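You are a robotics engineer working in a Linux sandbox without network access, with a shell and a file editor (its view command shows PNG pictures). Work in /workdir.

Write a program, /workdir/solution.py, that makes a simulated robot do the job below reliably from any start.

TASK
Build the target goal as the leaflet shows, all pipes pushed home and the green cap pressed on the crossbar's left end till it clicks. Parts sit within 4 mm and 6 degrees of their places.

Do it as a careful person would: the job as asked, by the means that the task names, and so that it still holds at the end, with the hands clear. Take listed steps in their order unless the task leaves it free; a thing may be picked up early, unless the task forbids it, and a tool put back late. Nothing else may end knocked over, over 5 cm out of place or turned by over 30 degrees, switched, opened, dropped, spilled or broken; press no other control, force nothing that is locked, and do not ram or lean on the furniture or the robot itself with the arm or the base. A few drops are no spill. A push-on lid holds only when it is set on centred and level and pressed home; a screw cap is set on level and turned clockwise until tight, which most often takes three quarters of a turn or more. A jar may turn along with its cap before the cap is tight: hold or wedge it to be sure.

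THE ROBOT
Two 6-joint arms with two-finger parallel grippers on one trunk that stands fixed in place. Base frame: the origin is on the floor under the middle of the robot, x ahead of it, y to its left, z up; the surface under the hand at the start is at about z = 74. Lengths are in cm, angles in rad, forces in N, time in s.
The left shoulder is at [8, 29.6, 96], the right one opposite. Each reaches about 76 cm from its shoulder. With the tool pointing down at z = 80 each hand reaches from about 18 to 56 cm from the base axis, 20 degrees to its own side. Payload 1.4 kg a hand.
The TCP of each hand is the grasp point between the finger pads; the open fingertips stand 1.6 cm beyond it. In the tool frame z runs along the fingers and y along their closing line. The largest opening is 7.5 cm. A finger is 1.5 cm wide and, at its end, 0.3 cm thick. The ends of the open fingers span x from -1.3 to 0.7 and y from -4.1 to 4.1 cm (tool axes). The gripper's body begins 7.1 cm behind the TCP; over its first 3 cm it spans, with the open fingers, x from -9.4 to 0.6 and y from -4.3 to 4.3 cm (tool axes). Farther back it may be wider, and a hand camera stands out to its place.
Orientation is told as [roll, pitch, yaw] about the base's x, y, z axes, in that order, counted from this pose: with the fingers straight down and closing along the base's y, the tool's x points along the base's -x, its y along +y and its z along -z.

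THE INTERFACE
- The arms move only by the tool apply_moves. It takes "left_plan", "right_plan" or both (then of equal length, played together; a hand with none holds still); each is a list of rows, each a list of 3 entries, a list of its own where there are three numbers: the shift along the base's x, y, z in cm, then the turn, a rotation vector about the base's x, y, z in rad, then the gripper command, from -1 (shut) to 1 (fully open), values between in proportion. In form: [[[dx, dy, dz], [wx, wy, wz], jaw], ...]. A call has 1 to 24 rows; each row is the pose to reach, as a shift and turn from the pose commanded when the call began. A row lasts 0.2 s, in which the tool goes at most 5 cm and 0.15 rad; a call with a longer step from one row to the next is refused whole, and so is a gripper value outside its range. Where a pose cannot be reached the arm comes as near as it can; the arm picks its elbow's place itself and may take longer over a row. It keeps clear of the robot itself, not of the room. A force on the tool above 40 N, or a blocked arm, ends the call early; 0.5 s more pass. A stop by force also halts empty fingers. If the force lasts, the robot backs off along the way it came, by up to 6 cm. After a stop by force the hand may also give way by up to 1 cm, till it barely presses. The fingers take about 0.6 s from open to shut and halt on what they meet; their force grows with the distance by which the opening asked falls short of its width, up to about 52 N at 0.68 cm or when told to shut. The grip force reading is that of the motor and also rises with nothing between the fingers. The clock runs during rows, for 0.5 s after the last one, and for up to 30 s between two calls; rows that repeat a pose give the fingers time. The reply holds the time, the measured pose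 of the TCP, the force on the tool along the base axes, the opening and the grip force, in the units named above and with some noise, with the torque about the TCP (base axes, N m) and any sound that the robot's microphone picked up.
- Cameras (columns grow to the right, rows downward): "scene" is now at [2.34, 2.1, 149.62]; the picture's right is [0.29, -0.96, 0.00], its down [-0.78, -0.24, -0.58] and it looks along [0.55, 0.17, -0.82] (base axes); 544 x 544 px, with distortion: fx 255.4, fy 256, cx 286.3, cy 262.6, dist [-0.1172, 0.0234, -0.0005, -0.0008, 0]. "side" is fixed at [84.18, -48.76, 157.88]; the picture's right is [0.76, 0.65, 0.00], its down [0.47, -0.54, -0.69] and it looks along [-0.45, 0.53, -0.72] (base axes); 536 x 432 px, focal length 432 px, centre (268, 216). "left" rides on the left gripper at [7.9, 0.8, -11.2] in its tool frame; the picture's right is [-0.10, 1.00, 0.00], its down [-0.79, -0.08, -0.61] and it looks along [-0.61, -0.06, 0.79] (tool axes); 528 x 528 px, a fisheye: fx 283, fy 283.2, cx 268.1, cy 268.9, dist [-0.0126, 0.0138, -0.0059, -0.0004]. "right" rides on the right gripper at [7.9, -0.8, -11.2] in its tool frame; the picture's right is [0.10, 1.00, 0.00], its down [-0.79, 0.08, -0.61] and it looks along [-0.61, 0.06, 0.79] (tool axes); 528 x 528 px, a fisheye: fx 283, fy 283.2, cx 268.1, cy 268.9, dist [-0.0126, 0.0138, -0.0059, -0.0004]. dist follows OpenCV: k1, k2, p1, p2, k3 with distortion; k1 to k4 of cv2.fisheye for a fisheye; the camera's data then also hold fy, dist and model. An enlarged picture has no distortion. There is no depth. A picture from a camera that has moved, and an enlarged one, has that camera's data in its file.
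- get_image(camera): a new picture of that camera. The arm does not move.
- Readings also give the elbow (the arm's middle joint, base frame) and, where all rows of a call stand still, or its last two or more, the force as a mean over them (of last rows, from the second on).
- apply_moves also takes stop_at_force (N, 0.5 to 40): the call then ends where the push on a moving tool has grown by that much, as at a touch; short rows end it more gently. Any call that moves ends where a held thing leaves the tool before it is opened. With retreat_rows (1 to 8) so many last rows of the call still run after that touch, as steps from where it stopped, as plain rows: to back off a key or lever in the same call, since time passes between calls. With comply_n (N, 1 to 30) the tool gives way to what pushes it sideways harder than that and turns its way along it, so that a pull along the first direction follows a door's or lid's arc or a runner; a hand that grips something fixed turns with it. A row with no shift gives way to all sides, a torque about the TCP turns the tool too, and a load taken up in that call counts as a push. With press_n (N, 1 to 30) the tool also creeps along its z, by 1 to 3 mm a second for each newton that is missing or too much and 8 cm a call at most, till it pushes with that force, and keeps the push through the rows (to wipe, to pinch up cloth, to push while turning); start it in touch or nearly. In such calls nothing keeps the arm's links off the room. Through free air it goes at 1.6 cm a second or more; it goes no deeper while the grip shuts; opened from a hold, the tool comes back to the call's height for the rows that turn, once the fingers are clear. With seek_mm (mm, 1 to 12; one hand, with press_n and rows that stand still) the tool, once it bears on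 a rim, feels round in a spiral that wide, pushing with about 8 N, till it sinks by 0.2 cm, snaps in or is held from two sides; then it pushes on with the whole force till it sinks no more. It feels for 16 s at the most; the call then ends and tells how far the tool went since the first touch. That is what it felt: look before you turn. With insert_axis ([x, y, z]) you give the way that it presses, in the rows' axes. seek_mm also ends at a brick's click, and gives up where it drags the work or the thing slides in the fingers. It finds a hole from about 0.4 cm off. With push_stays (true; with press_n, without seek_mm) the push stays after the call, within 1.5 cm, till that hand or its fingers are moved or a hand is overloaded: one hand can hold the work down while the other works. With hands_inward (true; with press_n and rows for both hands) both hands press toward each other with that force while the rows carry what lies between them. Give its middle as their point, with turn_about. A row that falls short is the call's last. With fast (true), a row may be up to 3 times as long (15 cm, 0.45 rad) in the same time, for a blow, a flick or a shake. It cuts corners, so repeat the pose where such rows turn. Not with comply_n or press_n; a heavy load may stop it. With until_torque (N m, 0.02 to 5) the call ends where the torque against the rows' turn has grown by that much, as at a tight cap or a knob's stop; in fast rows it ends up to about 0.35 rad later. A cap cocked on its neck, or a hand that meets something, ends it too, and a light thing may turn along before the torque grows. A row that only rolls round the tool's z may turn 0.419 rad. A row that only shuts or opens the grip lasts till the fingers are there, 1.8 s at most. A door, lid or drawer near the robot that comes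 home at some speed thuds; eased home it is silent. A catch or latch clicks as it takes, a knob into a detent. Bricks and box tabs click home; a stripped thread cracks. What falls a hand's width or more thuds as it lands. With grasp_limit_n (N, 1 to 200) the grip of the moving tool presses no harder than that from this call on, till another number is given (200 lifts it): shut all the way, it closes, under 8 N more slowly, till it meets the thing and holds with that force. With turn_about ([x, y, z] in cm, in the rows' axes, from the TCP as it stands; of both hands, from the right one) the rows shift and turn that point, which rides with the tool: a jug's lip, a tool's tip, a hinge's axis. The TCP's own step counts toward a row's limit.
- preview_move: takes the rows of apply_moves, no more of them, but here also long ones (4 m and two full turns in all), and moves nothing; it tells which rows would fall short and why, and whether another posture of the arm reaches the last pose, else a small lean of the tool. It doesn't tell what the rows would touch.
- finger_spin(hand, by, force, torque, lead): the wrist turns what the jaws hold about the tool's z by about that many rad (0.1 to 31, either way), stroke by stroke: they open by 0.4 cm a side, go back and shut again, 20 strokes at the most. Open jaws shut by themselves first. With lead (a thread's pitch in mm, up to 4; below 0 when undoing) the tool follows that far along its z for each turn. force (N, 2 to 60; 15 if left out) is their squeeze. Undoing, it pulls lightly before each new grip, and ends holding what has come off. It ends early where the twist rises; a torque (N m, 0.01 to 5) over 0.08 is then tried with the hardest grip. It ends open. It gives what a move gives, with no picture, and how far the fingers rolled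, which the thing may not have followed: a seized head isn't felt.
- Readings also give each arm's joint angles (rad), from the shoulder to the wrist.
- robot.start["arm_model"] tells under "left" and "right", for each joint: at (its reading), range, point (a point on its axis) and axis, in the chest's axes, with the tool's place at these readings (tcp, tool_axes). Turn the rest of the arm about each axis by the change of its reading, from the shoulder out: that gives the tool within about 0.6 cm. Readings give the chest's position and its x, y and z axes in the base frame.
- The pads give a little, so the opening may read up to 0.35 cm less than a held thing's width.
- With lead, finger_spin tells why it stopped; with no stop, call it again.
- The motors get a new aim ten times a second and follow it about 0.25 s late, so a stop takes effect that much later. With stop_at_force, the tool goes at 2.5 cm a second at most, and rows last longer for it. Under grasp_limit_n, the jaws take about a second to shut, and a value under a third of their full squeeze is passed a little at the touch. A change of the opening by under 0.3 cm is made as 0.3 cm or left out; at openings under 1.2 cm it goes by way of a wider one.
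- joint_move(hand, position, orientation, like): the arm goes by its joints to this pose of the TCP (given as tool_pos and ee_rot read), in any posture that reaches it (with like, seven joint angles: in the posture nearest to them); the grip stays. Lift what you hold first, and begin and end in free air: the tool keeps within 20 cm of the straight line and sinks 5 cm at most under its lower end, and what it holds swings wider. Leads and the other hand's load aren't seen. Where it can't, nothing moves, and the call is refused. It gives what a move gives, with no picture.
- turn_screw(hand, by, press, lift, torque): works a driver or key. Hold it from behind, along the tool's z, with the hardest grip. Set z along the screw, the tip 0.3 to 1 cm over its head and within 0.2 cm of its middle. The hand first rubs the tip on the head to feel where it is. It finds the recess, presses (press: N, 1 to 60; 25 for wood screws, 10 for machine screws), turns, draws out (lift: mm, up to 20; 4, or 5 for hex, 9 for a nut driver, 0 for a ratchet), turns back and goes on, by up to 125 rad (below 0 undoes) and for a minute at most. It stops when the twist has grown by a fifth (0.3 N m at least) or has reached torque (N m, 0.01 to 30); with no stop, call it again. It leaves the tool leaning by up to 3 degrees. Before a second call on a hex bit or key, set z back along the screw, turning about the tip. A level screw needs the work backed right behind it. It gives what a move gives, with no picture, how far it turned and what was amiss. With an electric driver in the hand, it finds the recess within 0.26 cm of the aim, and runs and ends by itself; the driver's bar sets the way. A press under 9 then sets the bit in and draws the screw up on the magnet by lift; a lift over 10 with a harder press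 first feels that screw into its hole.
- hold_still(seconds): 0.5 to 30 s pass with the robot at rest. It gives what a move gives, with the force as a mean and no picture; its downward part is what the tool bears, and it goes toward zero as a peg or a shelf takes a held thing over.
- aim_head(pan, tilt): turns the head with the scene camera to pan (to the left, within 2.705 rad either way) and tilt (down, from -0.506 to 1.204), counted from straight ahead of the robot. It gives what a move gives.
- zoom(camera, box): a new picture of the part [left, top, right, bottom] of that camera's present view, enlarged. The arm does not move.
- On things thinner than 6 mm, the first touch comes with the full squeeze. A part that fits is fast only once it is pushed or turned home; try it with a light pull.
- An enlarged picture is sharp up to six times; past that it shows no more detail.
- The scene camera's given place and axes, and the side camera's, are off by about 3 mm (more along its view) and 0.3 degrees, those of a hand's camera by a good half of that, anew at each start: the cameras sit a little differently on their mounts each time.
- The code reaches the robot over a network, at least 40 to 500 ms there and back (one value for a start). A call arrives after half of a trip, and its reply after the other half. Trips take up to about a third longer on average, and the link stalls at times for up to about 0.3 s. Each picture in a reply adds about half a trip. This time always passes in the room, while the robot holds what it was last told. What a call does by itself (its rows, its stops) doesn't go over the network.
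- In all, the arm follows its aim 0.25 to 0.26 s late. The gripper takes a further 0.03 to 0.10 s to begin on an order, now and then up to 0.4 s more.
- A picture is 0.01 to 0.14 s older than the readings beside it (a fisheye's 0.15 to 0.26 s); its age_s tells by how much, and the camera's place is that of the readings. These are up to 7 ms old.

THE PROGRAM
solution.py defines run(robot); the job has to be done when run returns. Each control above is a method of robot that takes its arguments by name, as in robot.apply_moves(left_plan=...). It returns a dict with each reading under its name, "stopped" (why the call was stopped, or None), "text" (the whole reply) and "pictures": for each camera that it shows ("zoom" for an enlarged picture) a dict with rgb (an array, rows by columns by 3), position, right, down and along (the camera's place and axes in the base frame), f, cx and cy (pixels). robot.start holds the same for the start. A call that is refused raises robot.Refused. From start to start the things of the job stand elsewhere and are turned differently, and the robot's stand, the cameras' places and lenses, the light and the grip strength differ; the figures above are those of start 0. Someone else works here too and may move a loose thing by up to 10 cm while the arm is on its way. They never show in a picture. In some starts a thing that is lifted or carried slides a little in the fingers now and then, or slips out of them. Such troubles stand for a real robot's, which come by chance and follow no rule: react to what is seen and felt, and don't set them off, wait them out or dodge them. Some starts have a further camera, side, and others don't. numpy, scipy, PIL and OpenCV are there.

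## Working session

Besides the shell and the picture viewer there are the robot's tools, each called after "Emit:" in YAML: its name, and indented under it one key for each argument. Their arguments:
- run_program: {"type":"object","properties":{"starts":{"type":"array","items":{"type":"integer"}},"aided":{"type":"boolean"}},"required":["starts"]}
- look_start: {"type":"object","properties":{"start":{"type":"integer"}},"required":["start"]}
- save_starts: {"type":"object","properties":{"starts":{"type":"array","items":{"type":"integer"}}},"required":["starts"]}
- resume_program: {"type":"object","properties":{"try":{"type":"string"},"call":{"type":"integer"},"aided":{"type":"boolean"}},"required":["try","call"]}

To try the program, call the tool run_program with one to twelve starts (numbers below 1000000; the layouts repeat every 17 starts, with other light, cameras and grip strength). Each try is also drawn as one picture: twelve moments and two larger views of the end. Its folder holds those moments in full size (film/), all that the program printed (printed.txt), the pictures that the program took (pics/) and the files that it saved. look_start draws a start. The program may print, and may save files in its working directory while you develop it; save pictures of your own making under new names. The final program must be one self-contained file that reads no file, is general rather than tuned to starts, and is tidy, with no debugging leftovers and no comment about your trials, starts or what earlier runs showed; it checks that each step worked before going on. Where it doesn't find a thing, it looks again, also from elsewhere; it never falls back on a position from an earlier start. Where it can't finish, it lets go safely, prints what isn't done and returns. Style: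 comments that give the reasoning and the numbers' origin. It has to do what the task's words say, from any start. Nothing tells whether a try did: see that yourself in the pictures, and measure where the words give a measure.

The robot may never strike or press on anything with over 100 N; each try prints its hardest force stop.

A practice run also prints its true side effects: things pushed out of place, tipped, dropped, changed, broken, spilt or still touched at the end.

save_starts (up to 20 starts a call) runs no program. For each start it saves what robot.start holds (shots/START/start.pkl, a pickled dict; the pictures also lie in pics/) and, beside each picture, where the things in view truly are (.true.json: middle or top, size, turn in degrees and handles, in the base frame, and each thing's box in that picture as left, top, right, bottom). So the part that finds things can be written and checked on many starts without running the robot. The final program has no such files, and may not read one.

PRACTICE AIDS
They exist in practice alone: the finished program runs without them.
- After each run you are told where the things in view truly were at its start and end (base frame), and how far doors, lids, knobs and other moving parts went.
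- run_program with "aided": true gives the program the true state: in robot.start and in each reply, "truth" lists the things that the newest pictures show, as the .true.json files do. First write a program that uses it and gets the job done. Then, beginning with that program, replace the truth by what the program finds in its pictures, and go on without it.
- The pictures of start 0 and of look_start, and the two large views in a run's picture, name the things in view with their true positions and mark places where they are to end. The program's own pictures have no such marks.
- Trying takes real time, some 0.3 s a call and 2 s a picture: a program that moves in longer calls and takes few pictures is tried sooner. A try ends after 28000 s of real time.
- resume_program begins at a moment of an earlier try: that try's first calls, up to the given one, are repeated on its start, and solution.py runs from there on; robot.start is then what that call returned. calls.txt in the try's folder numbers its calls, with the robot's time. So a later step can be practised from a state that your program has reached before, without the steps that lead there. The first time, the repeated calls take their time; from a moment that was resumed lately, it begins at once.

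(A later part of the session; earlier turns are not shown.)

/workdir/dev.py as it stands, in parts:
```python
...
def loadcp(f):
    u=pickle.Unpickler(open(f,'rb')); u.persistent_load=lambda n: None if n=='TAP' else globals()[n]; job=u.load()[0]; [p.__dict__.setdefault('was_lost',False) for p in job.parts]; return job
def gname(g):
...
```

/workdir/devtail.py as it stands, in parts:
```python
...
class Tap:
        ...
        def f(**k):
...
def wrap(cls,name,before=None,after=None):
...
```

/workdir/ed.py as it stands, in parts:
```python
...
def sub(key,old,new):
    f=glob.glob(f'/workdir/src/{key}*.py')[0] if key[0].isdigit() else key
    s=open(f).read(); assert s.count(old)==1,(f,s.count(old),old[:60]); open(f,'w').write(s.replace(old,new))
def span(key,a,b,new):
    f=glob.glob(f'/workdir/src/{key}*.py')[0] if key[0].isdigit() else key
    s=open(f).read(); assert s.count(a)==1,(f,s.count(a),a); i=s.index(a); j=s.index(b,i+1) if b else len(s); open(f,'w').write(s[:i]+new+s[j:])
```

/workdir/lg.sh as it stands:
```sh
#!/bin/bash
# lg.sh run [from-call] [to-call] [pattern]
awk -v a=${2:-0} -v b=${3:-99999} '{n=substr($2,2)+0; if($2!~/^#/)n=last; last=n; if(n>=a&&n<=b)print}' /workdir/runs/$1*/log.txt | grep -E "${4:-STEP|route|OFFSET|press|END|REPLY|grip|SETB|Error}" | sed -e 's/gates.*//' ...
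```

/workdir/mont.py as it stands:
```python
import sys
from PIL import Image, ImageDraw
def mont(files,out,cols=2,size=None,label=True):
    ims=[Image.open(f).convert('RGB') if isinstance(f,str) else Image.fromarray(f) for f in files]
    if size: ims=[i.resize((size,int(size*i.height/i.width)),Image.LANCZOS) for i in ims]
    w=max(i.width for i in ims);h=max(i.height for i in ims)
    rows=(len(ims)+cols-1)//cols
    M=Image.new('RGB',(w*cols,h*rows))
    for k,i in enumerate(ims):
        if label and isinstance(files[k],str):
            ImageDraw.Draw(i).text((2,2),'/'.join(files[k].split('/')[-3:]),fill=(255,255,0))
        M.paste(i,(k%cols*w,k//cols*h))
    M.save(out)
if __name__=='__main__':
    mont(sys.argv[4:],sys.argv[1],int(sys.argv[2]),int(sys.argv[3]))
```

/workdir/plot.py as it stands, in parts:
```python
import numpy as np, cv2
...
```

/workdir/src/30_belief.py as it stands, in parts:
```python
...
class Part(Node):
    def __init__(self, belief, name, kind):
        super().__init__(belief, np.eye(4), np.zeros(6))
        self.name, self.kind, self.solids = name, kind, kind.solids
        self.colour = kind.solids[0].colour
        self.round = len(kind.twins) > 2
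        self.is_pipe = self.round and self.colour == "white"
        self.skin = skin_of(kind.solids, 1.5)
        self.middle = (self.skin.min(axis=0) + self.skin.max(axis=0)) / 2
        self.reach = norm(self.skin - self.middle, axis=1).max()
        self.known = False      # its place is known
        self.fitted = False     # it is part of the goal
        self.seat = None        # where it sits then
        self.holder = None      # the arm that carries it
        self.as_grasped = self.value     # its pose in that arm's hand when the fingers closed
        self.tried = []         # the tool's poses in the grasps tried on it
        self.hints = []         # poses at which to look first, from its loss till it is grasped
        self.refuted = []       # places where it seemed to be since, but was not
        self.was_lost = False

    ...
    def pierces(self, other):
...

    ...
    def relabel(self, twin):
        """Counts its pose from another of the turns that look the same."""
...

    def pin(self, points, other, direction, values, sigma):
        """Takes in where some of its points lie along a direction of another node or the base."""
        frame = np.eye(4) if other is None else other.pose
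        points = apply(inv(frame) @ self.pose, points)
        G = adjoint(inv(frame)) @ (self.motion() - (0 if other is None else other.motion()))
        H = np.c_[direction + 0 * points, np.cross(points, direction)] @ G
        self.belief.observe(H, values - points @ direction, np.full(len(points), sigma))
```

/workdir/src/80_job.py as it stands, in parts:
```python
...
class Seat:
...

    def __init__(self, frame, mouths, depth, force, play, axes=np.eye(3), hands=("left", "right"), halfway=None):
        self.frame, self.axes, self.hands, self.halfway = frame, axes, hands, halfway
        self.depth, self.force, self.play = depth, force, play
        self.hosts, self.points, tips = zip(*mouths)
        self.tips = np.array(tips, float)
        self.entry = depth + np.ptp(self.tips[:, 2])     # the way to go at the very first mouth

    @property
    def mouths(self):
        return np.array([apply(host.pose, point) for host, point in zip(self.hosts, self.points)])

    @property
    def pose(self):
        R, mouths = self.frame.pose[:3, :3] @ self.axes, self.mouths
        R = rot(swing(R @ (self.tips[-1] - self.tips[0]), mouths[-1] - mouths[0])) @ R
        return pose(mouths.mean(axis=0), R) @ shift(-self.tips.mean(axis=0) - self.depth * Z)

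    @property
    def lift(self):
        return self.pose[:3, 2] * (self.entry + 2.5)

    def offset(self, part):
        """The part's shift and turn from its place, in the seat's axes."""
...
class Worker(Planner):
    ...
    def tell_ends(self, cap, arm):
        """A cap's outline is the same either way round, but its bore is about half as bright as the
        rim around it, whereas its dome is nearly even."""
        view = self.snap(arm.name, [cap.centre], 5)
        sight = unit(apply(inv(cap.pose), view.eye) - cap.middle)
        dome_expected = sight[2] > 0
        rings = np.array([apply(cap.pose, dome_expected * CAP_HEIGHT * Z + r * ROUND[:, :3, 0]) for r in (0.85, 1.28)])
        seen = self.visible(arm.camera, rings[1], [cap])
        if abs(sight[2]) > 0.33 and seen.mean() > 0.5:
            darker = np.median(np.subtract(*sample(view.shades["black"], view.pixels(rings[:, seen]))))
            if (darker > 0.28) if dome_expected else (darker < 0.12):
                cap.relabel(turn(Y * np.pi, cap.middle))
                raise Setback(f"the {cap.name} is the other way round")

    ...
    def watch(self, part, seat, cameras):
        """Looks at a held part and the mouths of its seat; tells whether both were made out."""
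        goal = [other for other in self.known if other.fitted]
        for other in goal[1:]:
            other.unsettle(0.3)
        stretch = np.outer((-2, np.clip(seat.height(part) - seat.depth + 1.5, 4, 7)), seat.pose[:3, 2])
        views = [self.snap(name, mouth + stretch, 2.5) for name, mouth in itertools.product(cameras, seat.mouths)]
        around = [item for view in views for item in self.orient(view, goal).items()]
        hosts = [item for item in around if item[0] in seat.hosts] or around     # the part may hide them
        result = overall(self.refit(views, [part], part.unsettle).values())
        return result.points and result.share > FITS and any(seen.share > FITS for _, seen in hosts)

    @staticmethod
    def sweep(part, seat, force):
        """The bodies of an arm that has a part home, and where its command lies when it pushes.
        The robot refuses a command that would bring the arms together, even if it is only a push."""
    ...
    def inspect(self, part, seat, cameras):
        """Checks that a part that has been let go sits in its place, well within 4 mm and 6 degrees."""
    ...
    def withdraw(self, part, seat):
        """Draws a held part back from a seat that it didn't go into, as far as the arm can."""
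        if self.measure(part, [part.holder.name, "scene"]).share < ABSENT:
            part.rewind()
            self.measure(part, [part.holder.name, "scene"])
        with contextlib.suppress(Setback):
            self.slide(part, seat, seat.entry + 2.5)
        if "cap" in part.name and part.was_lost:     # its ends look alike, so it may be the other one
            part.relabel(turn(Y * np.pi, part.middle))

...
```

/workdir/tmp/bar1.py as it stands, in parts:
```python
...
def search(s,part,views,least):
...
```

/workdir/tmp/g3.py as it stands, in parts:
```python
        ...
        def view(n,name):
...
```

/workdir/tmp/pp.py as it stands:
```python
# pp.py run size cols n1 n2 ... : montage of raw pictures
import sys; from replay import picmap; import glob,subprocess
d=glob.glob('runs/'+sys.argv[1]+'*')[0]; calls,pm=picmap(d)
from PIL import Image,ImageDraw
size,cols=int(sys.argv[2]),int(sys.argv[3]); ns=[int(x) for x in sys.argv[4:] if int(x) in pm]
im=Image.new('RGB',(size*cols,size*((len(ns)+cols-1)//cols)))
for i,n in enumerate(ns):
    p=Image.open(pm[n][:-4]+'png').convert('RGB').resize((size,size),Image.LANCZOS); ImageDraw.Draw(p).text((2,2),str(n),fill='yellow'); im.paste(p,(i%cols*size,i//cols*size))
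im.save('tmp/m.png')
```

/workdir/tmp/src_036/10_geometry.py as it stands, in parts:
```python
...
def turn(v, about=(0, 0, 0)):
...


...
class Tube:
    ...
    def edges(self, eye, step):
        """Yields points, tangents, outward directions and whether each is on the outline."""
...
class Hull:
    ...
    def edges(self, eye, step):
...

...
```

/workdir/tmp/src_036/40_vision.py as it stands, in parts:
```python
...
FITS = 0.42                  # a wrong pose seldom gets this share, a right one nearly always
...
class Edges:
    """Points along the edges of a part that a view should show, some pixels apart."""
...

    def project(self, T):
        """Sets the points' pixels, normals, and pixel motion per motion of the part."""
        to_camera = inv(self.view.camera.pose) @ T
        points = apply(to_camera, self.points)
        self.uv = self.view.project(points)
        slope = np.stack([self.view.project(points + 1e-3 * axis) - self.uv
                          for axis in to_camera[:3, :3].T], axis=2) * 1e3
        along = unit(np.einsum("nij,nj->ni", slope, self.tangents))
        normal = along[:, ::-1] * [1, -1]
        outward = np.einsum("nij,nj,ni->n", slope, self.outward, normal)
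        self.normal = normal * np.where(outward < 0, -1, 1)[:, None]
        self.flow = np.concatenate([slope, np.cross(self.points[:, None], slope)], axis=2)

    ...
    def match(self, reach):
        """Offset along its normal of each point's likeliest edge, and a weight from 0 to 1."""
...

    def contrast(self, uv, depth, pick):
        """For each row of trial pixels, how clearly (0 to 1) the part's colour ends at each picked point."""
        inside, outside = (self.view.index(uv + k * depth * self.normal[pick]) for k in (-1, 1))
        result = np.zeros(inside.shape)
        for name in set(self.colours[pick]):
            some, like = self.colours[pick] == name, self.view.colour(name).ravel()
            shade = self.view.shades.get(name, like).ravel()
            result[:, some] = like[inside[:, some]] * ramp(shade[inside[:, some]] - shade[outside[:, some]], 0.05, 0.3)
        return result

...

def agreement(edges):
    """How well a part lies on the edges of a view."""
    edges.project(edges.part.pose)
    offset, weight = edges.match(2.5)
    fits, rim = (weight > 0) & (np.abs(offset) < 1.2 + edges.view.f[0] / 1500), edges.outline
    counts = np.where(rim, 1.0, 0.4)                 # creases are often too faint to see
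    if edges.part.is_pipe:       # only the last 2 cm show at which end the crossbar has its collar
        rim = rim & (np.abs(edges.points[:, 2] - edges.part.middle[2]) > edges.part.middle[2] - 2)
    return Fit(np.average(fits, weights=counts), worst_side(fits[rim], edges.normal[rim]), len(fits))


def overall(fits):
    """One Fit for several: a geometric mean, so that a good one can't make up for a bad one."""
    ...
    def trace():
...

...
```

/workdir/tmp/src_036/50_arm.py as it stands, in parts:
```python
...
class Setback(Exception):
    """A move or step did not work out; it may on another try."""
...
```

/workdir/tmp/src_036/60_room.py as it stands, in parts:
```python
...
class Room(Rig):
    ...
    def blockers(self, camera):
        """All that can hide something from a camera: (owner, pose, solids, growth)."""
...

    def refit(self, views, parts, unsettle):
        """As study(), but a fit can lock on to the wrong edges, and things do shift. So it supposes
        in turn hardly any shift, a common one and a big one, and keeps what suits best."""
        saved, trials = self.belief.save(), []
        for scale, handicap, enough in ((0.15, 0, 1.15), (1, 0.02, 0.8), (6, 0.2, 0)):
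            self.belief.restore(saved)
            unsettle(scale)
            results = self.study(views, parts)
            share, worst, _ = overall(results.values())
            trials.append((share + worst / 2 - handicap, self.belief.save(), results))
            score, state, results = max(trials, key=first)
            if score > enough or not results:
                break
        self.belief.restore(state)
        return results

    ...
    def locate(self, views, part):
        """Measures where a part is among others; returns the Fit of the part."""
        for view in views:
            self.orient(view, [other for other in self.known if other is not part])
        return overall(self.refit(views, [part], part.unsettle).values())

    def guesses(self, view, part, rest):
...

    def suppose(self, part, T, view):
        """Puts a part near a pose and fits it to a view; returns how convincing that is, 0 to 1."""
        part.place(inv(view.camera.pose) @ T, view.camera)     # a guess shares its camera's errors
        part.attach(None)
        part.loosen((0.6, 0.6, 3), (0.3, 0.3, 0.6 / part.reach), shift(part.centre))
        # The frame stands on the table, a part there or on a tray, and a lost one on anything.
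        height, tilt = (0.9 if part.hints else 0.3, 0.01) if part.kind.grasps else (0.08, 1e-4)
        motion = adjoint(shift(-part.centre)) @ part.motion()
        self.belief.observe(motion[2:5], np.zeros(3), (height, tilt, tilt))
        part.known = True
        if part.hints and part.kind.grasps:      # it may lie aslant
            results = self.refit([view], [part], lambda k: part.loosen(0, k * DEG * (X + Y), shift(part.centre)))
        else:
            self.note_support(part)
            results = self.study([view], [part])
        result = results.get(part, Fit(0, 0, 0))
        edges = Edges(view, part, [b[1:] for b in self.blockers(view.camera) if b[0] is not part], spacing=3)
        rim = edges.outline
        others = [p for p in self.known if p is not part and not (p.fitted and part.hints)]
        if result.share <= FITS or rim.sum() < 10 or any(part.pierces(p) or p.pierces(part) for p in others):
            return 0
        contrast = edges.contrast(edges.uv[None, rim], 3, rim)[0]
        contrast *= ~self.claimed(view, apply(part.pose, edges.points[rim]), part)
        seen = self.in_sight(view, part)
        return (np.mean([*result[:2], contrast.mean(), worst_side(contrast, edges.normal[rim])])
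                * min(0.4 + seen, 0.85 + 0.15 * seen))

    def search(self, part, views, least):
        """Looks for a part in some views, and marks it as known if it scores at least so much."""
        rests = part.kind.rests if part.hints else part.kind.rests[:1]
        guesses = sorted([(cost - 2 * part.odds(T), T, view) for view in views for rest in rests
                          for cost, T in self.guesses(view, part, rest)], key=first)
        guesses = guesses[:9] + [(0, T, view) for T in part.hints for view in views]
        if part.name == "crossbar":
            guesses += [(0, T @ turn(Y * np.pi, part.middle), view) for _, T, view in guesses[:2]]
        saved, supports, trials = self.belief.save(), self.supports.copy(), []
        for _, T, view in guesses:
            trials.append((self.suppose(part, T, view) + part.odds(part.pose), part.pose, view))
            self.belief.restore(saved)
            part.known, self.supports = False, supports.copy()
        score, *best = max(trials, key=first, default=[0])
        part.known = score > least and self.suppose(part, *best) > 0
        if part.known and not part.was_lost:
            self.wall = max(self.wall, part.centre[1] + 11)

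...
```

View /workdir/tmp/m.png

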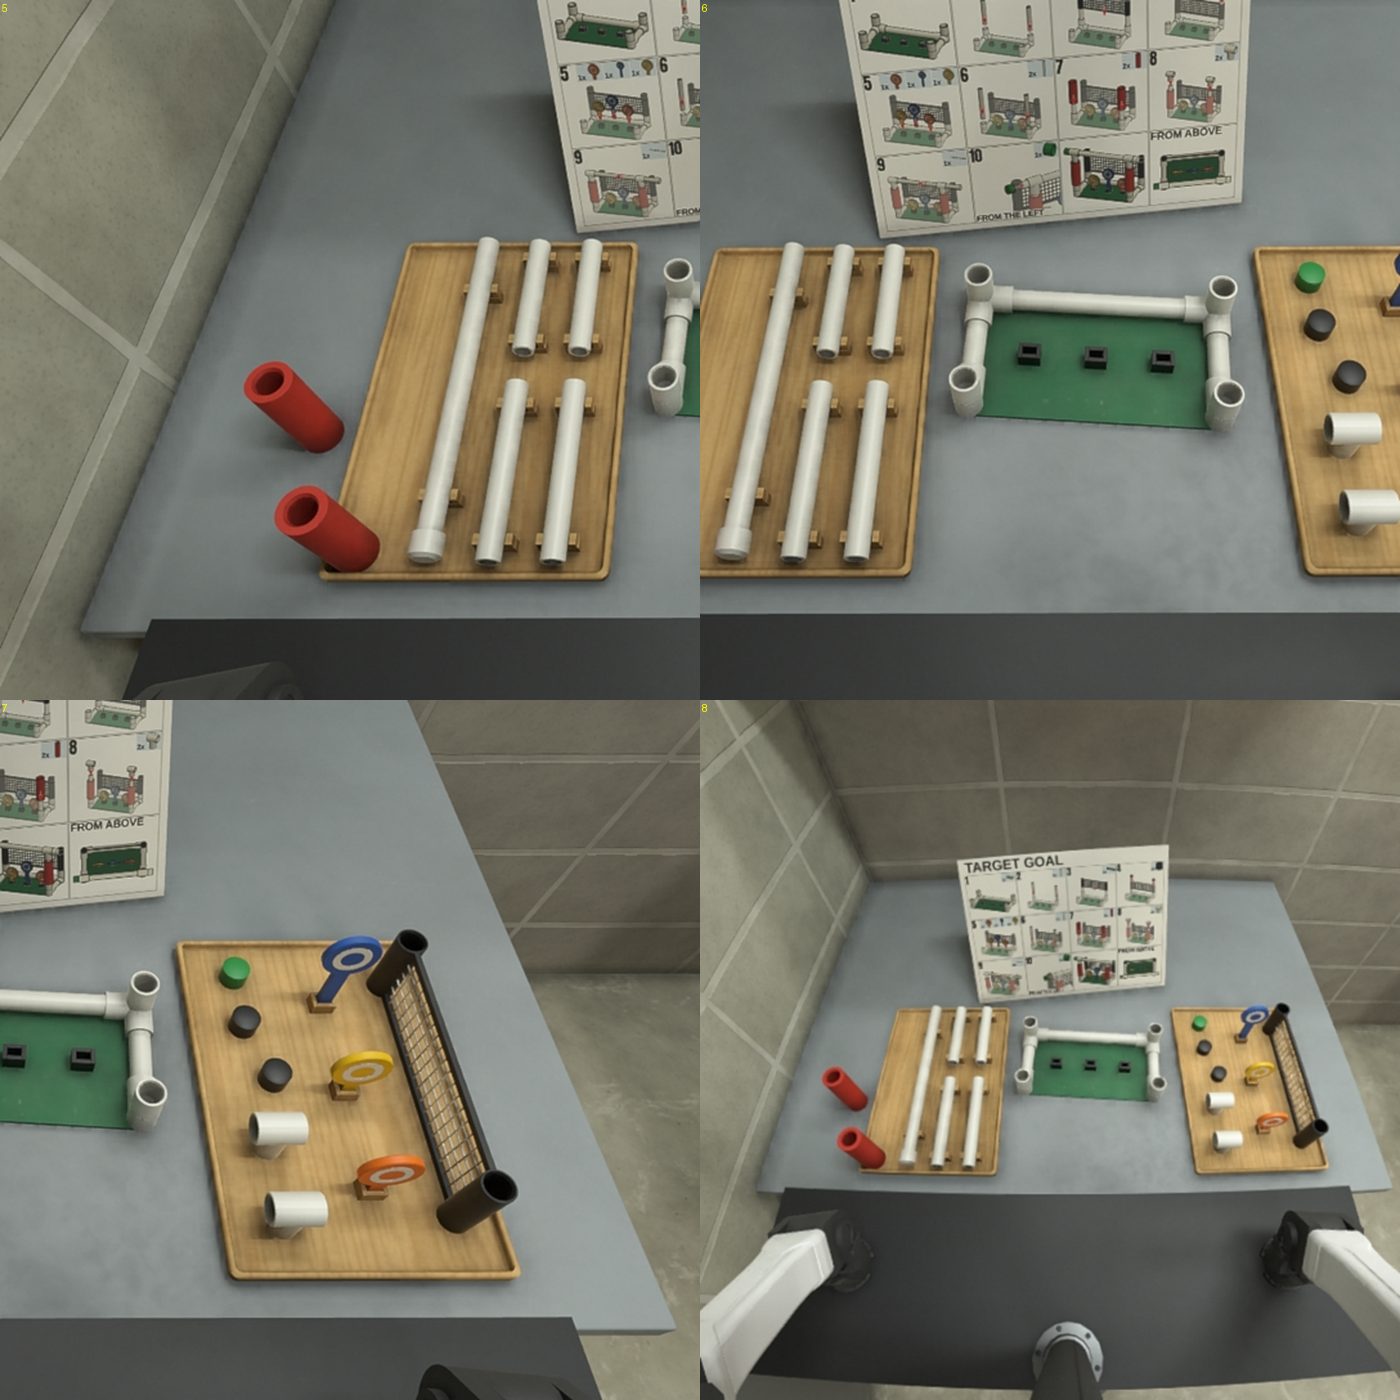

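```bash
cd /workdir && cp -r src tmp/src_038 && cat ed.py && python3 - <<'E'
from ed import *
sub('40','''def agreement(edges):
    """How well a part lies on the edges of a view."""
    edges.project(edges.part.pose)
    offset, weight = edges.match(2.5)
    fits, rim = (weight > 0) & (np.abs(offset) < 1.2 + edges.view.f[0] / 1500), edges.outline
    counts = np.where(rim, 1.0, 0.4)                 # creases are often too faint to see
    if edges.part.is_pipe:       # only the last 2 cm show at which end the crossbar has its collar
        rim = rim & (np.abs(edges.points[:, 2] - edges.part.middle[2]) > edges.part.middle[2] - 2)
''','''def agreement(edges):
    """How well a part lies on the edges of a view."""
    edges.project(edges.part.pose)
    fits, rim = edges.found(), edges.ends if edges.part.is_pipe else edges.outline
    counts = np.where(edges.outline, 1.0, 0.4)       # creases are often too faint to see
''')
sub('40','''    def contrast(self, uv, depth, pick):''','''    def found(self):
        """Which points lie on an edge of the picture; enlarged pictures are a little softer."""
        offset, weight = self.match(2.5)
        return (weight > 0) & (np.abs(offset) < 1.2 + self.view.f[0] / 1500)

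    def contrast(self, uv, depth, pick):''')
sub('40','''    def project(self, T):
''','''    @property
    def ends(self):
        """Which points outline the last 2 cm of a pipe, at either end."""
        middle = self.part.middle[2]
        return self.outline & (np.abs(self.points[:, 2] - middle) > middle - 2)

    def project(self, T):
''')
E
cat > tmp/hk_bar.py <<'E'
def _ev(s,view,bar):
    out=[]
    for T in (bar.pose, bar.pose@turn(Y*np.pi,bar.middle)):
        e=Edges(view,bar,[b[1:] for b in s.blockers(view.camera) if b[0] is not bar],T,2)
        if not len(e): out+=[0,0]; continue
        offset, weight = e.match(2.5); f=(weight > 0) & (np.abs(offset) < 1.2 + view.f[0] / 1500)
        m=e.outline&(np.abs(e.points[:,2]-bar.middle[2])>bar.middle[2]-2)&(np.abs(e.tangents[:,2])>.9)
        out+=[int(f[m].sum()),int(m.sum())]
    return out
def _loc(s,r,c,dt,views,part):
    if part.name=='crossbar':
        import inspect
        print('  #%d'%Tap.n,[f.function for f in inspect.stack()[2:6] if f.function!='g'],'%.2f'%r.share,[_ev(s,v,part) for v in views],flush=True)
wrap(Room,'locate',after=_loc)
E
for r in 038_start130 038_start119 038_start123 038_start126 038_start127 038_start129 038_start132 038_start133 038_start135; do echo $r $(grep -E "CHECKPOINT (14|15|16)" runs/$r/log.txt | awk '{print $2}'); done
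```

```text
import glob
def sub(key,old,new):
    f=glob.glob(f'/workdir/src/{key}*.py')[0] if key[0].isdigit() else key
    s=open(f).read(); assert s.count(old)==1,(f,s.count(old),old[:60]); open(f,'w').write(s.replace(old,new))
def span(key,a,b,new):
    f=glob.glob(f'/workdir/src/{key}*.py')[0] if key[0].isdigit() else key
    s=open(f).read(); assert s.count(a)==1,(f,s.count(a),a); i=s.index(a); j=s.index(b,i+1) if b else len(s); open(f,'w').write(s[:i]+new+s[j:])
038_start130 #759
038_start119 #705 #821 #890
038_start123 #714 #828 #906
038_start126 #821 #955 #1033
038_start127 #687 #791 #863
038_start129 #788 #896 #971
038_start132 #688 #812 #885
038_start133 #724 #835 #917
038_start135 #763 #884 #953
```

```bash
cd /workdir && (for a in "038_start130 810" "038_start119 800" "038_start123 800" "038_start126 920"; do echo $a; HOOK=tmp/hk_bar.py timeout 200 python3 - $a < replay.py 2>&1 | tail -32; done > tmp/b1.txt &) ; for a in "038_start127 770" "038_start129 870" "038_start132 780"; do echo $a; HOOK=tmp/hk_bar.py timeout 180 python3 - $a < replay.py 2>&1 | tail -32; done | sed -e "s/'//g" | cut -c1-130; sed -e "s/'//g" tmp/b1.txt | cut -c1-130
```

```text
038_start127 770
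  #695 [measure, reach, pick, bring] 0.97 [[18, 26, 18, 60]]
  #698 [measure, reach, pick, bring] 0.94 [[0, 0, 0, 0]]
  #700 [measure, reach, pick, bring] 0.95 [[0, 0, 0, 0]]
  #703 [check_grip, pick, bring, insert] 1.00 [[0, 0, 0, 0]]
  #707 [check_grip, insert, install, add] 0.97 [[0, 0, 0, 0]]
  #747 [measure, reach, take_hold, insert] 0.71 [[30, 32, 0, 30]]
  #749 [measure, reach, take_hold, insert] 0.67 [[39, 40, 17, 38]]
  #751 [check_grip, insert, install, add] 0.82 [[0, 0, 10, 37]]
038_start129 870
  #794 [measure, reach, pick, bring] 0.95 [[15, 26, 14, 60]]
  #797 [measure, reach, pick, bring] 0.93 [[0, 0, 0, 0]]
  #799 [measure, reach, pick, bring] 0.93 [[0, 0, 0, 0]]
  #801 [measure, reach, pick, bring] 0.96 [[0, 0, 0, 0]]
  #807 [measure, reach, pick, bring] 0.95 [[15, 18, 12, 68]]
  #810 [measure, reach, pick, bring] 0.92 [[6, 9, 23, 59]]
  #812 [measure, reach, pick, bring] 0.86 [[7, 8, 30, 55]]
  #815 [check_grip, pick, bring, insert] 0.96 [[4, 5, 17, 24]]
  #819 [check_grip, insert, install, add] 0.91 [[0, 0, 5, 5]]
  #850 [measure, reach, take_hold, insert] 0.80 [[31, 32, 0, 30]]
  #852 [measure, reach, take_hold, insert] 0.76 [[38, 40, 13, 38]]
  #854 [measure, reach, take_hold, insert] 0.74 [[38, 40, 8, 38]]
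  #856 [check_grip, insert, install, add] 0.65 [[0, 0, 0, 38]]
038_start132 780
  #695 [measure, reach, pick, bring] 0.97 [[22, 26, 10, 60]]
  #698 [measure, reach, pick, bring] 0.95 [[0, 0, 0, 0]]
  #700 [measure, reach, pick, bring] 0.96 [[0, 0, 0, 0]]
  #703 [check_grip, pick, bring, insert] 1.00 [[0, 0, 0, 0]]
  #707 [check_grip, insert, install, add] 0.98 [[0, 0, 0, 0]]
  #739 [measure, reach, take_hold, insert] 0.85 [[127, 128, 19, 84]]
  #741 [measure, reach, take_hold, insert] 0.91 [[158, 164, 13, 100]]
  #743 [check_grip, insert, install, add] 0.93 [[24, 24, 7, 40]]
038_start130 810
  #765 [measure, reach, pick, bring] 0.91 [[0, 18, 27, 54]]
  #767 [measure, reach, pick, bring] 0.88 [[0, 20, 43, 86]]
  #770 [check_grip, pick, bring, insert] 0.94 [[0, 10, 43, 43]]
  #777 [measure, reach, hand_over, bring] 0.77 [[0, 32, 16, 34], [0, 10, 43, 43]]
  #779 [measure, reach, hand_over, bring] 0.71 [[8, 40, 44, 46]]
  #781 [measure, reach, hand_over, bring] 0.68 [[4, 40, 42, 46]]
  #794 [measure, reach, hand_over, bring] 0.87 [[1, 38, 46, 46], [0, 10, 44, 44]]
  #797 [measure, reach, hand_over, bring] 0.63 [[0, 50, 57, 58]]
  #799 [measure, reach, hand_over, bring] 0.66 [[8, 52, 58, 58]]
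  #801 [measure, reach, hand_over, bring] 0.61 [[0, 52, 58, 58]]
  #805 [check_grip, hand_over, bring, insert] 0.63 [[3, 54, 58, 58]]
038_start119 800
  #711 [measure, reach, pick, bring] 0.92 [[34, 68, 0, 20]]
  #713 [measure, reach, pick, bring] 0.83 [[57, 114, 0, 22]]
  #715 [measure, reach, pick, bring] 0.82 [[57, 114, 0, 22]]
  #718 [check_grip, pick, bring, insert] 0.98 [[57, 57, 0, 11]]
  #725 [measure, reach, hand_over, bring] 0.88 [[83, 88, 7, 52], [57, 57, 0, 11]]
  #727 [measure, reach, hand_over, bring] 0.73 [[132, 140, 3, 68]]
  #731 [check_grip, hand_over, bring, insert] 0.73 [[115, 118, 7, 58]]
  #736 [check_grip, insert, install, add] 0.69 [[115, 118, 7, 58]]
  #775 [measure, reach, take_hold, insert] 0.91 [[163, 172, 22, 112]]
  #778 [measure, reach, take_hold, insert] 0.73 [[113, 140, 21, 134]]
  #780 [measure, reach, take_hold, insert] 0.76 [[120, 142, 21, 136]]
  #782 [check_grip, insert, install, add] 0.77 [[3, 20, 0, 38]]
038_start123 800
```

```bash
cd /workdir && python3 - <<'E'
from ed import *
sub('30','''    def pin(self, points''','''    def turn_over(self):
        """Admits that its ends were mixed up."""
        self.relabel(self.end_for_end)

    def pin(self, points''')
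sub('30','''        self.known = False      # its place is known
''','''        self.end_for_end = turn(Y * np.pi, self.middle)
        self.known = False      # its place is known
''')
sub('80','cap.relabel(turn(Y * np.pi, cap.middle))','cap.turn_over()')
sub('80','part.relabel(turn(Y * np.pi, part.middle))','part.turn_over()')
sub('60','T @ turn(Y * np.pi, part.middle), view)','T @ part.end_for_end, view)')
sub('60','''        return overall(self.refit(views, [part], part.unsettle).values())
''','''        result = overall(self.refit(views, [part], part.unsettle).values())
        if result.share > FITS and any(self.wrong_way_round(view, part) for view in views):
            part.turn_over()
            raise Setback(f"the {part.name} is the other way round")
        return result
''')
sub('60','''    def refit(self, views, parts, unsettle):''','''    def trace(self, view, part, T):
        """The edges, closely spaced, that a part at this pose would show among all other things."""
        return Edges(view, part, [b[1:] for b in self.blockers(view.camera) if b[0] is not part], T, spacing=3)

    def wrong_way_round(self, view, part):
        """Whether this is the crossbar and has its collar at the other end. Nearly all of its outline
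        fits either way, so only the sides next to its ends count, and a few points prove little."""
        def share(T):
            edges = self.trace(view, part, T)
            sides = edges.ends & (np.abs(edges.tangents[:, 2]) > 0.9)
            return (edges.found()[sides].sum() + 1.5) / (sides.sum() + 3) if sides.any() else 0.5

        return (part.name == "crossbar" and not part.fitted
                and share(part.pose @ part.end_for_end) > 2 * share(part.pose) + 0.2)

    def refit(self, views, parts, unsettle):''')
sub('60','''        edges = Edges(view, part, [b[1:] for b in self.blockers(view.camera) if b[0] is not part], spacing=3)
        rim = edges.outline
        others = [p for p in self.known if p is not part and not (p.fitted and part.hints)]
        if result.share <= FITS or rim.sum() < 10 or any(part.pierces(p) or p.pierces(part) for p in others):
            return 0
''','''        edges = self.trace(view, part, part.pose)
        rim = edges.outline
        others = [p for p in self.known if p is not part and not (p.fitted and part.hints)]
        if (result.share <= FITS or rim.sum() < 10 or self.wrong_way_round(view, part)
                or any(part.pierces(p) or p.pierces(part) for p in others)):
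            return 0
''')
E
cat > tmp/bar2.py <<'E'
from dev import *
S=Room.suppose; W=Room.wrong_way_round; L=[]
def wr(s,view,part):
    def share(T):
        edges = s.trace(view, part, T)
        sides = edges.ends & (np.abs(edges.tangents[:, 2]) > 0.9)
        return (edges.found()[sides].sum() + 1.5) / (sides.sum() + 3) if sides.any() else 0.5
    L[:]=[share(part.pose),share(part.pose@part.end_for_end)]; return W(s,view,part)
Room.wrong_way_round=wr
def sup(s,part,T,view):
    L[:]=[]; v=S(s,part,T,view)
    if L: print('%+.0f:%.2f(%.1f %.1f)'%(part.pose[0,2],v,*L),end=' ')
    return v
Room.suppose=sup
for f in sorted(glob.glob('tmp/bar_0*.pkl'))[int(sys.argv[1])::2]:
    print('\n',f[8:-4],end=' '); w=loadcp(f); p=[p for p in w.parts if p.name=='crossbar'][0]; p.end_for_end=turn(Y*np.pi,p.middle)
    w.search(p,w._views,.58)
E
python3 - 0 < tmp/bar2.py > tmp/b1.txt 2>&1 & python3 - 1 < tmp/bar2.py; wait; cat tmp/b1.txt
```

```text
 036_start104 -1:0.75(0.8 0.1) -1:0.00(0.3 0.6) -1:0.00(0.3 0.6) +1:0.00(0.2 0.8) -1:0.00(0.3 0.6) -1:0.47(0.5 0.1) +1:0.00(0.8 0.3) -1:0.00(0.1 0.3) +1:0.00(0.7 0.4) +1:0.00(0.2 0.8) +1:0.00(0.7 0.4) -1:0.80(0.9 0.1) 
 036_start107 -1:0.72(0.9 0.1) -1:0.73(0.9 0.1) +1:0.00(0.1 0.9) +1:0.00(0.1 0.8) -1:0.00(0.1 0.6) +1:0.00(0.6 0.4) +1:0.00(0.6 0.3) +1:0.00(0.6 0.3) -1:0.00(0.1 0.5) +1:0.00(0.1 0.9) +1:0.00(0.1 0.9) -1:0.72(0.9 0.1) 
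 036_start111 -1:0.80(0.9 0.1) +1:0.00(0.1 0.8) +1:0.00(0.1 0.8) -1:0.87(0.9 0.1) +1:0.00(0.6 0.2) +1:0.00(0.7 0.2) +1:0.00(0.7 0.2) +1:0.00(0.6 0.2) -1:0.00(0.3 0.6) +1:0.00(0.1 0.8) -1:0.87(0.9 0.1) -1:0.87(0.9 0.1) 
 036_start117 +1:0.48(0.3 0.4) +1:0.00(0.2 0.5) +1:0.47(0.3 0.4) +1:0.00(0.2 0.5) +1:0.00(0.2 0.5) -1:0.73(0.9 0.1) -1:0.73(0.9 0.1) +1:0.00(0.3 0.5) -1:0.00(0.2 0.3) -1:0.73(0.9 0.1) -1:0.00(0.5 0.1) -1:0.73(0.9 0.1) 
 038_start123 +1:0.00(0.1 0.9) +1:0.00(0.1 0.9) -1:0.66(0.8 0.1) +1:0.00(0.6 0.3) +1:0.00(0.6 0.2) +1:0.00(0.6 0.3) -1:0.81(0.9 0.1) +1:0.00(0.6 0.6) +1:0.00(0.1 0.7) -1:0.83(0.9 0.1) -1:0.83(0.9 0.1) -1:0.82(0.9 0.1) 
 038_start127 +1:0.00(0.1 0.8) +1:0.00(0.1 0.8) -1:0.81(0.9 0.1) +1:0.00(0.7 0.3) -1:0.80(0.8 0.1) +1:0.00(0.7 0.4) +1:0.00(0.6 0.1) +1:0.00(0.6 0.2) +1:0.00(0.1 0.5) -1:0.81(0.9 0.1) -1:0.80(0.8 0.1) -1:0.82(0.9 0.1) 
 038_start130 +1:0.00(0.1 0.8) +1:0.00(0.1 0.7) +1:0.00(0.6 0.2) +1:0.00(0.7 0.2) +1:0.00(0.7 0.3) -1:0.63(0.8 0.1) +1:0.00(0.6 0.3) -1:0.60(0.8 0.1) -1:0.00(0.3 0.6) -1:0.60(0.8 0.1) -1:0.61(0.8 0.1) -1:0.62(0.8 0.1) 
 038_start133 +1:0.00(0.1 0.8) -1:0.78(0.9 0.1) +1:0.00(0.7 0.3) +1:0.00(0.6 0.3) -1:0.00(0.3 0.6) +1:0.00(0.7 0.3) -1:0.00(0.3 0.5) -1:0.00(0.4 0.5) +1:0.00(0.5 0.2) -1:0.75(0.9 0.1) +1:0.00(0.1 0.8) -1:0.78(0.9 0.1) 
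 036_start103 -1:0.59(0.8 0.1) +1:0.00(0.1 0.8) -1:0.00(0.2 0.5) +1:0.00(0.6 0.3) +1:0.00(0.7 0.5) +1:0.00(0.6 0.4) +1:0.00(0.7 0.4) -1:0.00(0.4 0.4) -1:0.00(0.2 0.6) +1:0.00(0.1 0.8) -1:0.75(0.8 0.1) -1:0.80(0.8 0.1) 
 036_start105 +1:0.00(0.1 0.8) +1:0.00(0.1 0.8) +1:0.00(0.7 0.4) +1:0.00(0.7 0.3) +1:0.00(0.7 0.2) +1:0.00(0.7 0.3) -1:0.81(0.8 0.1) -1:0.83(0.9 0.1) -1:0.00(0.1 0.6) -1:0.83(0.9 0.1) -1:0.82(0.8 0.1) -1:0.83(0.9 0.1) 
 036_start108 +1:0.00(0.1 0.8) +1:0.00(0.6 0.1) +1:0.00(0.1 0.9) +1:0.00(0.6 0.2) +1:0.00(0.6 0.2) -1:0.81(0.9 0.1) +1:0.00(0.6 0.1) -1:0.79(0.8 0.1) +1:0.00(0.2 0.1) -1:0.79(0.8 0.1) -1:0.00(0.3 0.6) -1:0.81(0.9 0.1) 
 036_start114 +1:0.00(0.2 0.8) +1:0.00(0.6 0.2) -1:0.79(0.9 0.2) +1:0.00(0.7 0.3) +1:0.00(0.7 0.5) +1:0.48(0.3 0.5) -1:0.00(0.5 0.5) -1:0.00(0.2 0.4) +1:0.00(0.4 0.2) -1:0.76(0.9 0.2) -1:0.00(0.2 0.4) -1:0.77(0.9 0.2) 
 038_start119 +1:0.00(0.2 0.8) +1:0.00(0.7 0.5) +1:0.00(0.7 0.6) -1:0.75(0.9 0.2) +1:0.00(0.5 0.5) +1:0.51(0.3 0.5) -1:0.00(0.5 0.6) +1:0.00(0.4 0.3) -1:0.00(0.4 0.4) -1:0.77(0.9 0.2) -1:0.00(0.5 0.6) -1:0.76(0.9 0.2) 
 038_start126 +1:0.00(0.1 0.8) +1:0.00(0.1 0.8) +1:0.00(0.6 0.3) +1:0.00(0.7 0.5) +1:0.00(0.6 0.3) +1:0.00(0.7 0.2) -1:0.78(0.8 0.1) -1:0.78(0.8 0.1) -1:0.41(0.4 0.1) -1:0.80(0.8 0.1) -1:0.81(0.8 0.1) -1:0.80(0.8 0.1) 
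 038_start129 +1:0.00(0.1 0.8) +1:0.00(0.1 0.9) -1:0.84(0.8 0.1) +1:0.00(0.6 0.1) +1:0.00(0.6 0.2) -1:0.79(0.9 0.1) +1:0.00(0.6 0.2) +1:0.00(0.6 0.2) +1:0.00(0.1 0.5) -1:0.80(0.8 0.1) -1:0.80(0.8 0.1) -1:0.86(0.9 0.1) 
 038_start132 +1:0.00(0.7 0.3) +1:0.00(0.1 0.8) -1:0.77(0.9 0.1) +1:0.00(0.1 0.8) +1:0.00(0.7 0.2) +1:0.00(0.6 0.3) -1:0.81(0.8 0.1) +1:0.00(0.6 0.3) +1:0.00(0.2 0.7) -1:0.00(0.4 0.6) -1:0.78(0.8 0.1) -1:0.81(0.8 0.1) 
 038_start135 +1:0.00(0.1 0.8) +1:0.00(0.1 0.8) -1:0.83(0.9 0.1) +1:0.00(0.7 0.2) +1:0.00(0.7 0.3) -1:0.87(0.9 0.1) +1:0.00(0.7 0.2) +1:0.00(0.7 0.2) -1:0.00(0.1 0.7) -1:0.83(0.9 0.1) -1:0.82(0.9 0.1) -1:0.87(0.9 0.1)   #827 ['measure', 'reach', 'pick', 'bring'] 0.88 [[76, 76, 4, 46]]
  #829 ['measure', 'reach', 'pick', 'bring'] 0.84 [[108, 108, 0, 54]]
  #831 ['measure', 'reach', 'pick', 'bring'] 0.90 [[110, 110, 5, 56]]
  #834 ['check_grip', 'pick', 'bring', 'insert'] 0.89 [[92, 92, 6, 49]]
  #841 ['measure', 'reach', 'hand_over', 'bring'] 0.81 [[19, 32, 20, 42], [91, 92, 11, 49]]
  #843 ['measure', 'reach', 'hand_over', 'bring'] 0.78 [[36, 40, 15, 62]]
  #847 ['check_grip', 'hand_over', 'bring', 'insert'] 0.88 [[5, 5, 8, 62]]
  #853 ['check_grip', 'insert', 'install', 'add'] 0.92 [[4, 4, 9, 60]]
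  #896 ['measure', 'reach', 'take_hold', 'insert'] 0.81 [[29, 32, 14, 34]]
  #898 ['measure', 'reach', 'take_hold', 'insert'] 0.81 [[34, 40, 22, 48]]
  #900 ['measure', 'reach', 'take_hold', 'insert'] 0.77 [[34, 40, 19, 46]]
  #902 ['check_grip', 'insert', 'install', 'add'] 0.82 [[1, 1, 18, 46]]
```

```bash
cd /workdir && python3 - <<'E'
from ed import *
sub('60','''        result = overall(self.refit(views, [part], part.unsettle).values())
        if result.share > FITS and any(self.wrong_way_round(view, part) for view in views):
            part.turn_over()
            raise Setback(f"the {part.name} is the other way round")
        return result
''','''        return overall(self.refit(views, [part], part.unsettle).values())
''')
span('60','    def trace(self, view, part, T):','    def refit(self','')
sub('60','''    def suppose(self, part, T, view):''','''    def trace(self, view, part, T):
        """The edges, closely spaced, that a part at this pose would show among all other things."""
        return Edges(view, part, [b[1:] for b in self.blockers(view.camera) if b[0] is not part], T, spacing=3)

    def wrong_way_round(self, view, bar):
        """Whether the crossbar has its collar at the other end. Nearly all of its outline fits either
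        way, so only the sides next to its ends count; where few are seen, their share tends to a half."""
        def share(T):
            edges = self.trace(view, bar, T)
            sides = edges.ends & (np.abs(edges.tangents[:, 2]) > 0.9)
            return (edges.found()[sides].sum() + 1.5) / (sides.sum() + 3) if sides.any() else 0.5

        return share(bar.pose @ bar.end_for_end) > 2 * share(bar.pose) + 0.2

    def suppose(self, part, T, view):''')
sub('60','''        if (result.share <= FITS or rim.sum() < 10 or self.wrong_way_round(view, part)
                or any(part.pierces(p) or p.pierces(part) for p in others)):
            return 0
''','''        if result.share <= FITS or rim.sum() < 10 or any(part.pierces(p) or p.pierces(part) for p in others):
            return 0
        if part.name == "crossbar" and self.wrong_way_round(view, part):
            return 0
''')
span('30','    def turn_over(self):','    def pin(self','')
sub('80','cap.turn_over()','cap.relabel(cap.end_for_end)')
sub('80','part.turn_over()','part.relabel(part.end_for_end)')
sub('dev.py',"[p.__dict__.setdefault('was_lost',False) for p in job.parts]","[p.__dict__.setdefault('end_for_end',turn(Y*np.pi,p.middle)) for p in job.parts]")
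E
W=230 ./lg.sh 038_start129 788 816 . | sed -e 's/ \(leafle\|net\|pad\|yellow\|blueta\|orange\|blackc\):[0-9]*\/[0-9]*//g'; python3 - 038_start129 500 3 789 794 797 799 801 803 807 810 < tmp/pp.py
```

```text
#788 view r676 n1 frame:94/89 greenc:100/51
#788 view l263 n2
#788 view r676 l263 n1 tee:87/72
#788 END [-0.09 0.01 -0.01] [-0.17 0.12 0.12]
#788 CHECKPOINT 14
#788 STEP 14 crossbar
#789 view s603 n2 frame:68/26 crossb:47/12 tee:82/65 tee:81/62
#789 route crossbar [45.97 28.68 76.58] pick right at[-0.1 0. 22.8] z[ 1. 0. -0.3] x[-0.3 0. -1. ] w2.1 0.6s
#791 move left 26 [ 23.02 32.55 131.37] err [ 0.09 -0.03 -0.24] dq [ -682 -1367 0 828 630 -592] e [24 1 6 3 26 8] F [ 0. 0. -2.]
#793 move right 28 [38.85 26.35 80.13] err [ 0.16 -0.11 -0.21] dq [ 748 960 -621 -692 -103 -2422] e [-2 3 4 -7 3 1] F [-1. -0. 0.]
#794 view r283 n2 crossb:94/26
#795 move right 1 [38.73 26.53 80.87] err [ 0.02 -0.05 -0.3 ] dq [ 4 -3 -35 37 2 10] e [-1 3 6 -8 -1 -2] F [-1. 1. -0.]
#796 move right 5 [39.97 29.03 78.09] err [0.08 0.26 0.69] dq [ 0 253 -371 117 1 1] e [ 0 -4 -13 4 -1 2] F [-1. -1. -0.]
#797 view r283 n1 crossb:93/50
#798 move right 1 [40.01 29.1 78.56] err [0.15 0.28 1.15] dq [ 0 15 -11 9 -1 -2] e [ 0 -6 -26 18 1 -2] F [0. 1. 0.]
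#799 view r283 n1 crossb:92/50
#800 move right 2 [40.09 29.43 78.35] err [0.24 0.3 0.95] dq [ 4 81 -129 64 5 18] e [ -1 -8 -10 -2 3 -5] F [-0. -2. -1.]
#801 view r283 n1 crossb:95/50
#802 REPLY ['stopped in row 4 (right hand): the force on the tool passed its limit at 40 N (the readings are from after the stop); the commanded pose is now the measured one'] stopped in row 4 (right hand): the force on the tool p
#802 SETBACK stopped in row 4 (right hand): the force on the tool passed its limit at 40 N (the readings are from after the stop); the commanded pose is now the measured one
#803 view s597 n2 frame:54/11 crossb:98/87 tee:71/30 tee:79/61 greenc:73/17
#803 route crossbar [46.06 29.17 76.58] pick right at[-0. 0. 22.8] z[ 1. 0. -0.] x[-0. 0. -1.] w2.1 0.6s
#806 move right 29 [40.2 25.96 79.73] err [ 0.27 -0.25 -0.17] dq [-132 -392 751 -490 -432 -48] e [-2 2 -3 8 13 2] F [0. 0. 0.]
#807 view r283 n1 crossb:95/50
#808 move right 1 [39.9 25.77 79.98] err [-0.11 -0.18 -0.77] dq [ -3 -25 19 1 -14 -15] e [ 1 11 0 1 1 7] F [ 1. 1. -1.]
#809 move right 5 [40.08 29.12 77.76] err [0.06 0.01 0.24] dq [ 32 183 -259 53 19 20] e [-1 -3 -3 5 -2 0] F [ 0. 2. -0.]
#810 view r283 n1 crossb:91/50
#811 move right 1 [39.94 29.11 77.53] err [-0.07 0.02 -0.03] dq [ 1 -1 10 -8 2 -1] e [ 1 1 -1 2 1 -1] F [ 0. 0. -1.]
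#812 view r283 n2 crossb:85/50
#813 grip right (0, 200) 2.03 54.4
#814 move right 6 [39.71 28.52 80.89] err [-0.25 -0.47 -1.04] dq [ -1 -84 -16 101 0 0] e [ 0 7 8 13 0 0] F [-1. 1. -2.]
#815 view r283 n1 crossb:96/50
#815 route crossbar [45.87 28.86 80.22] fit 0.2s
```

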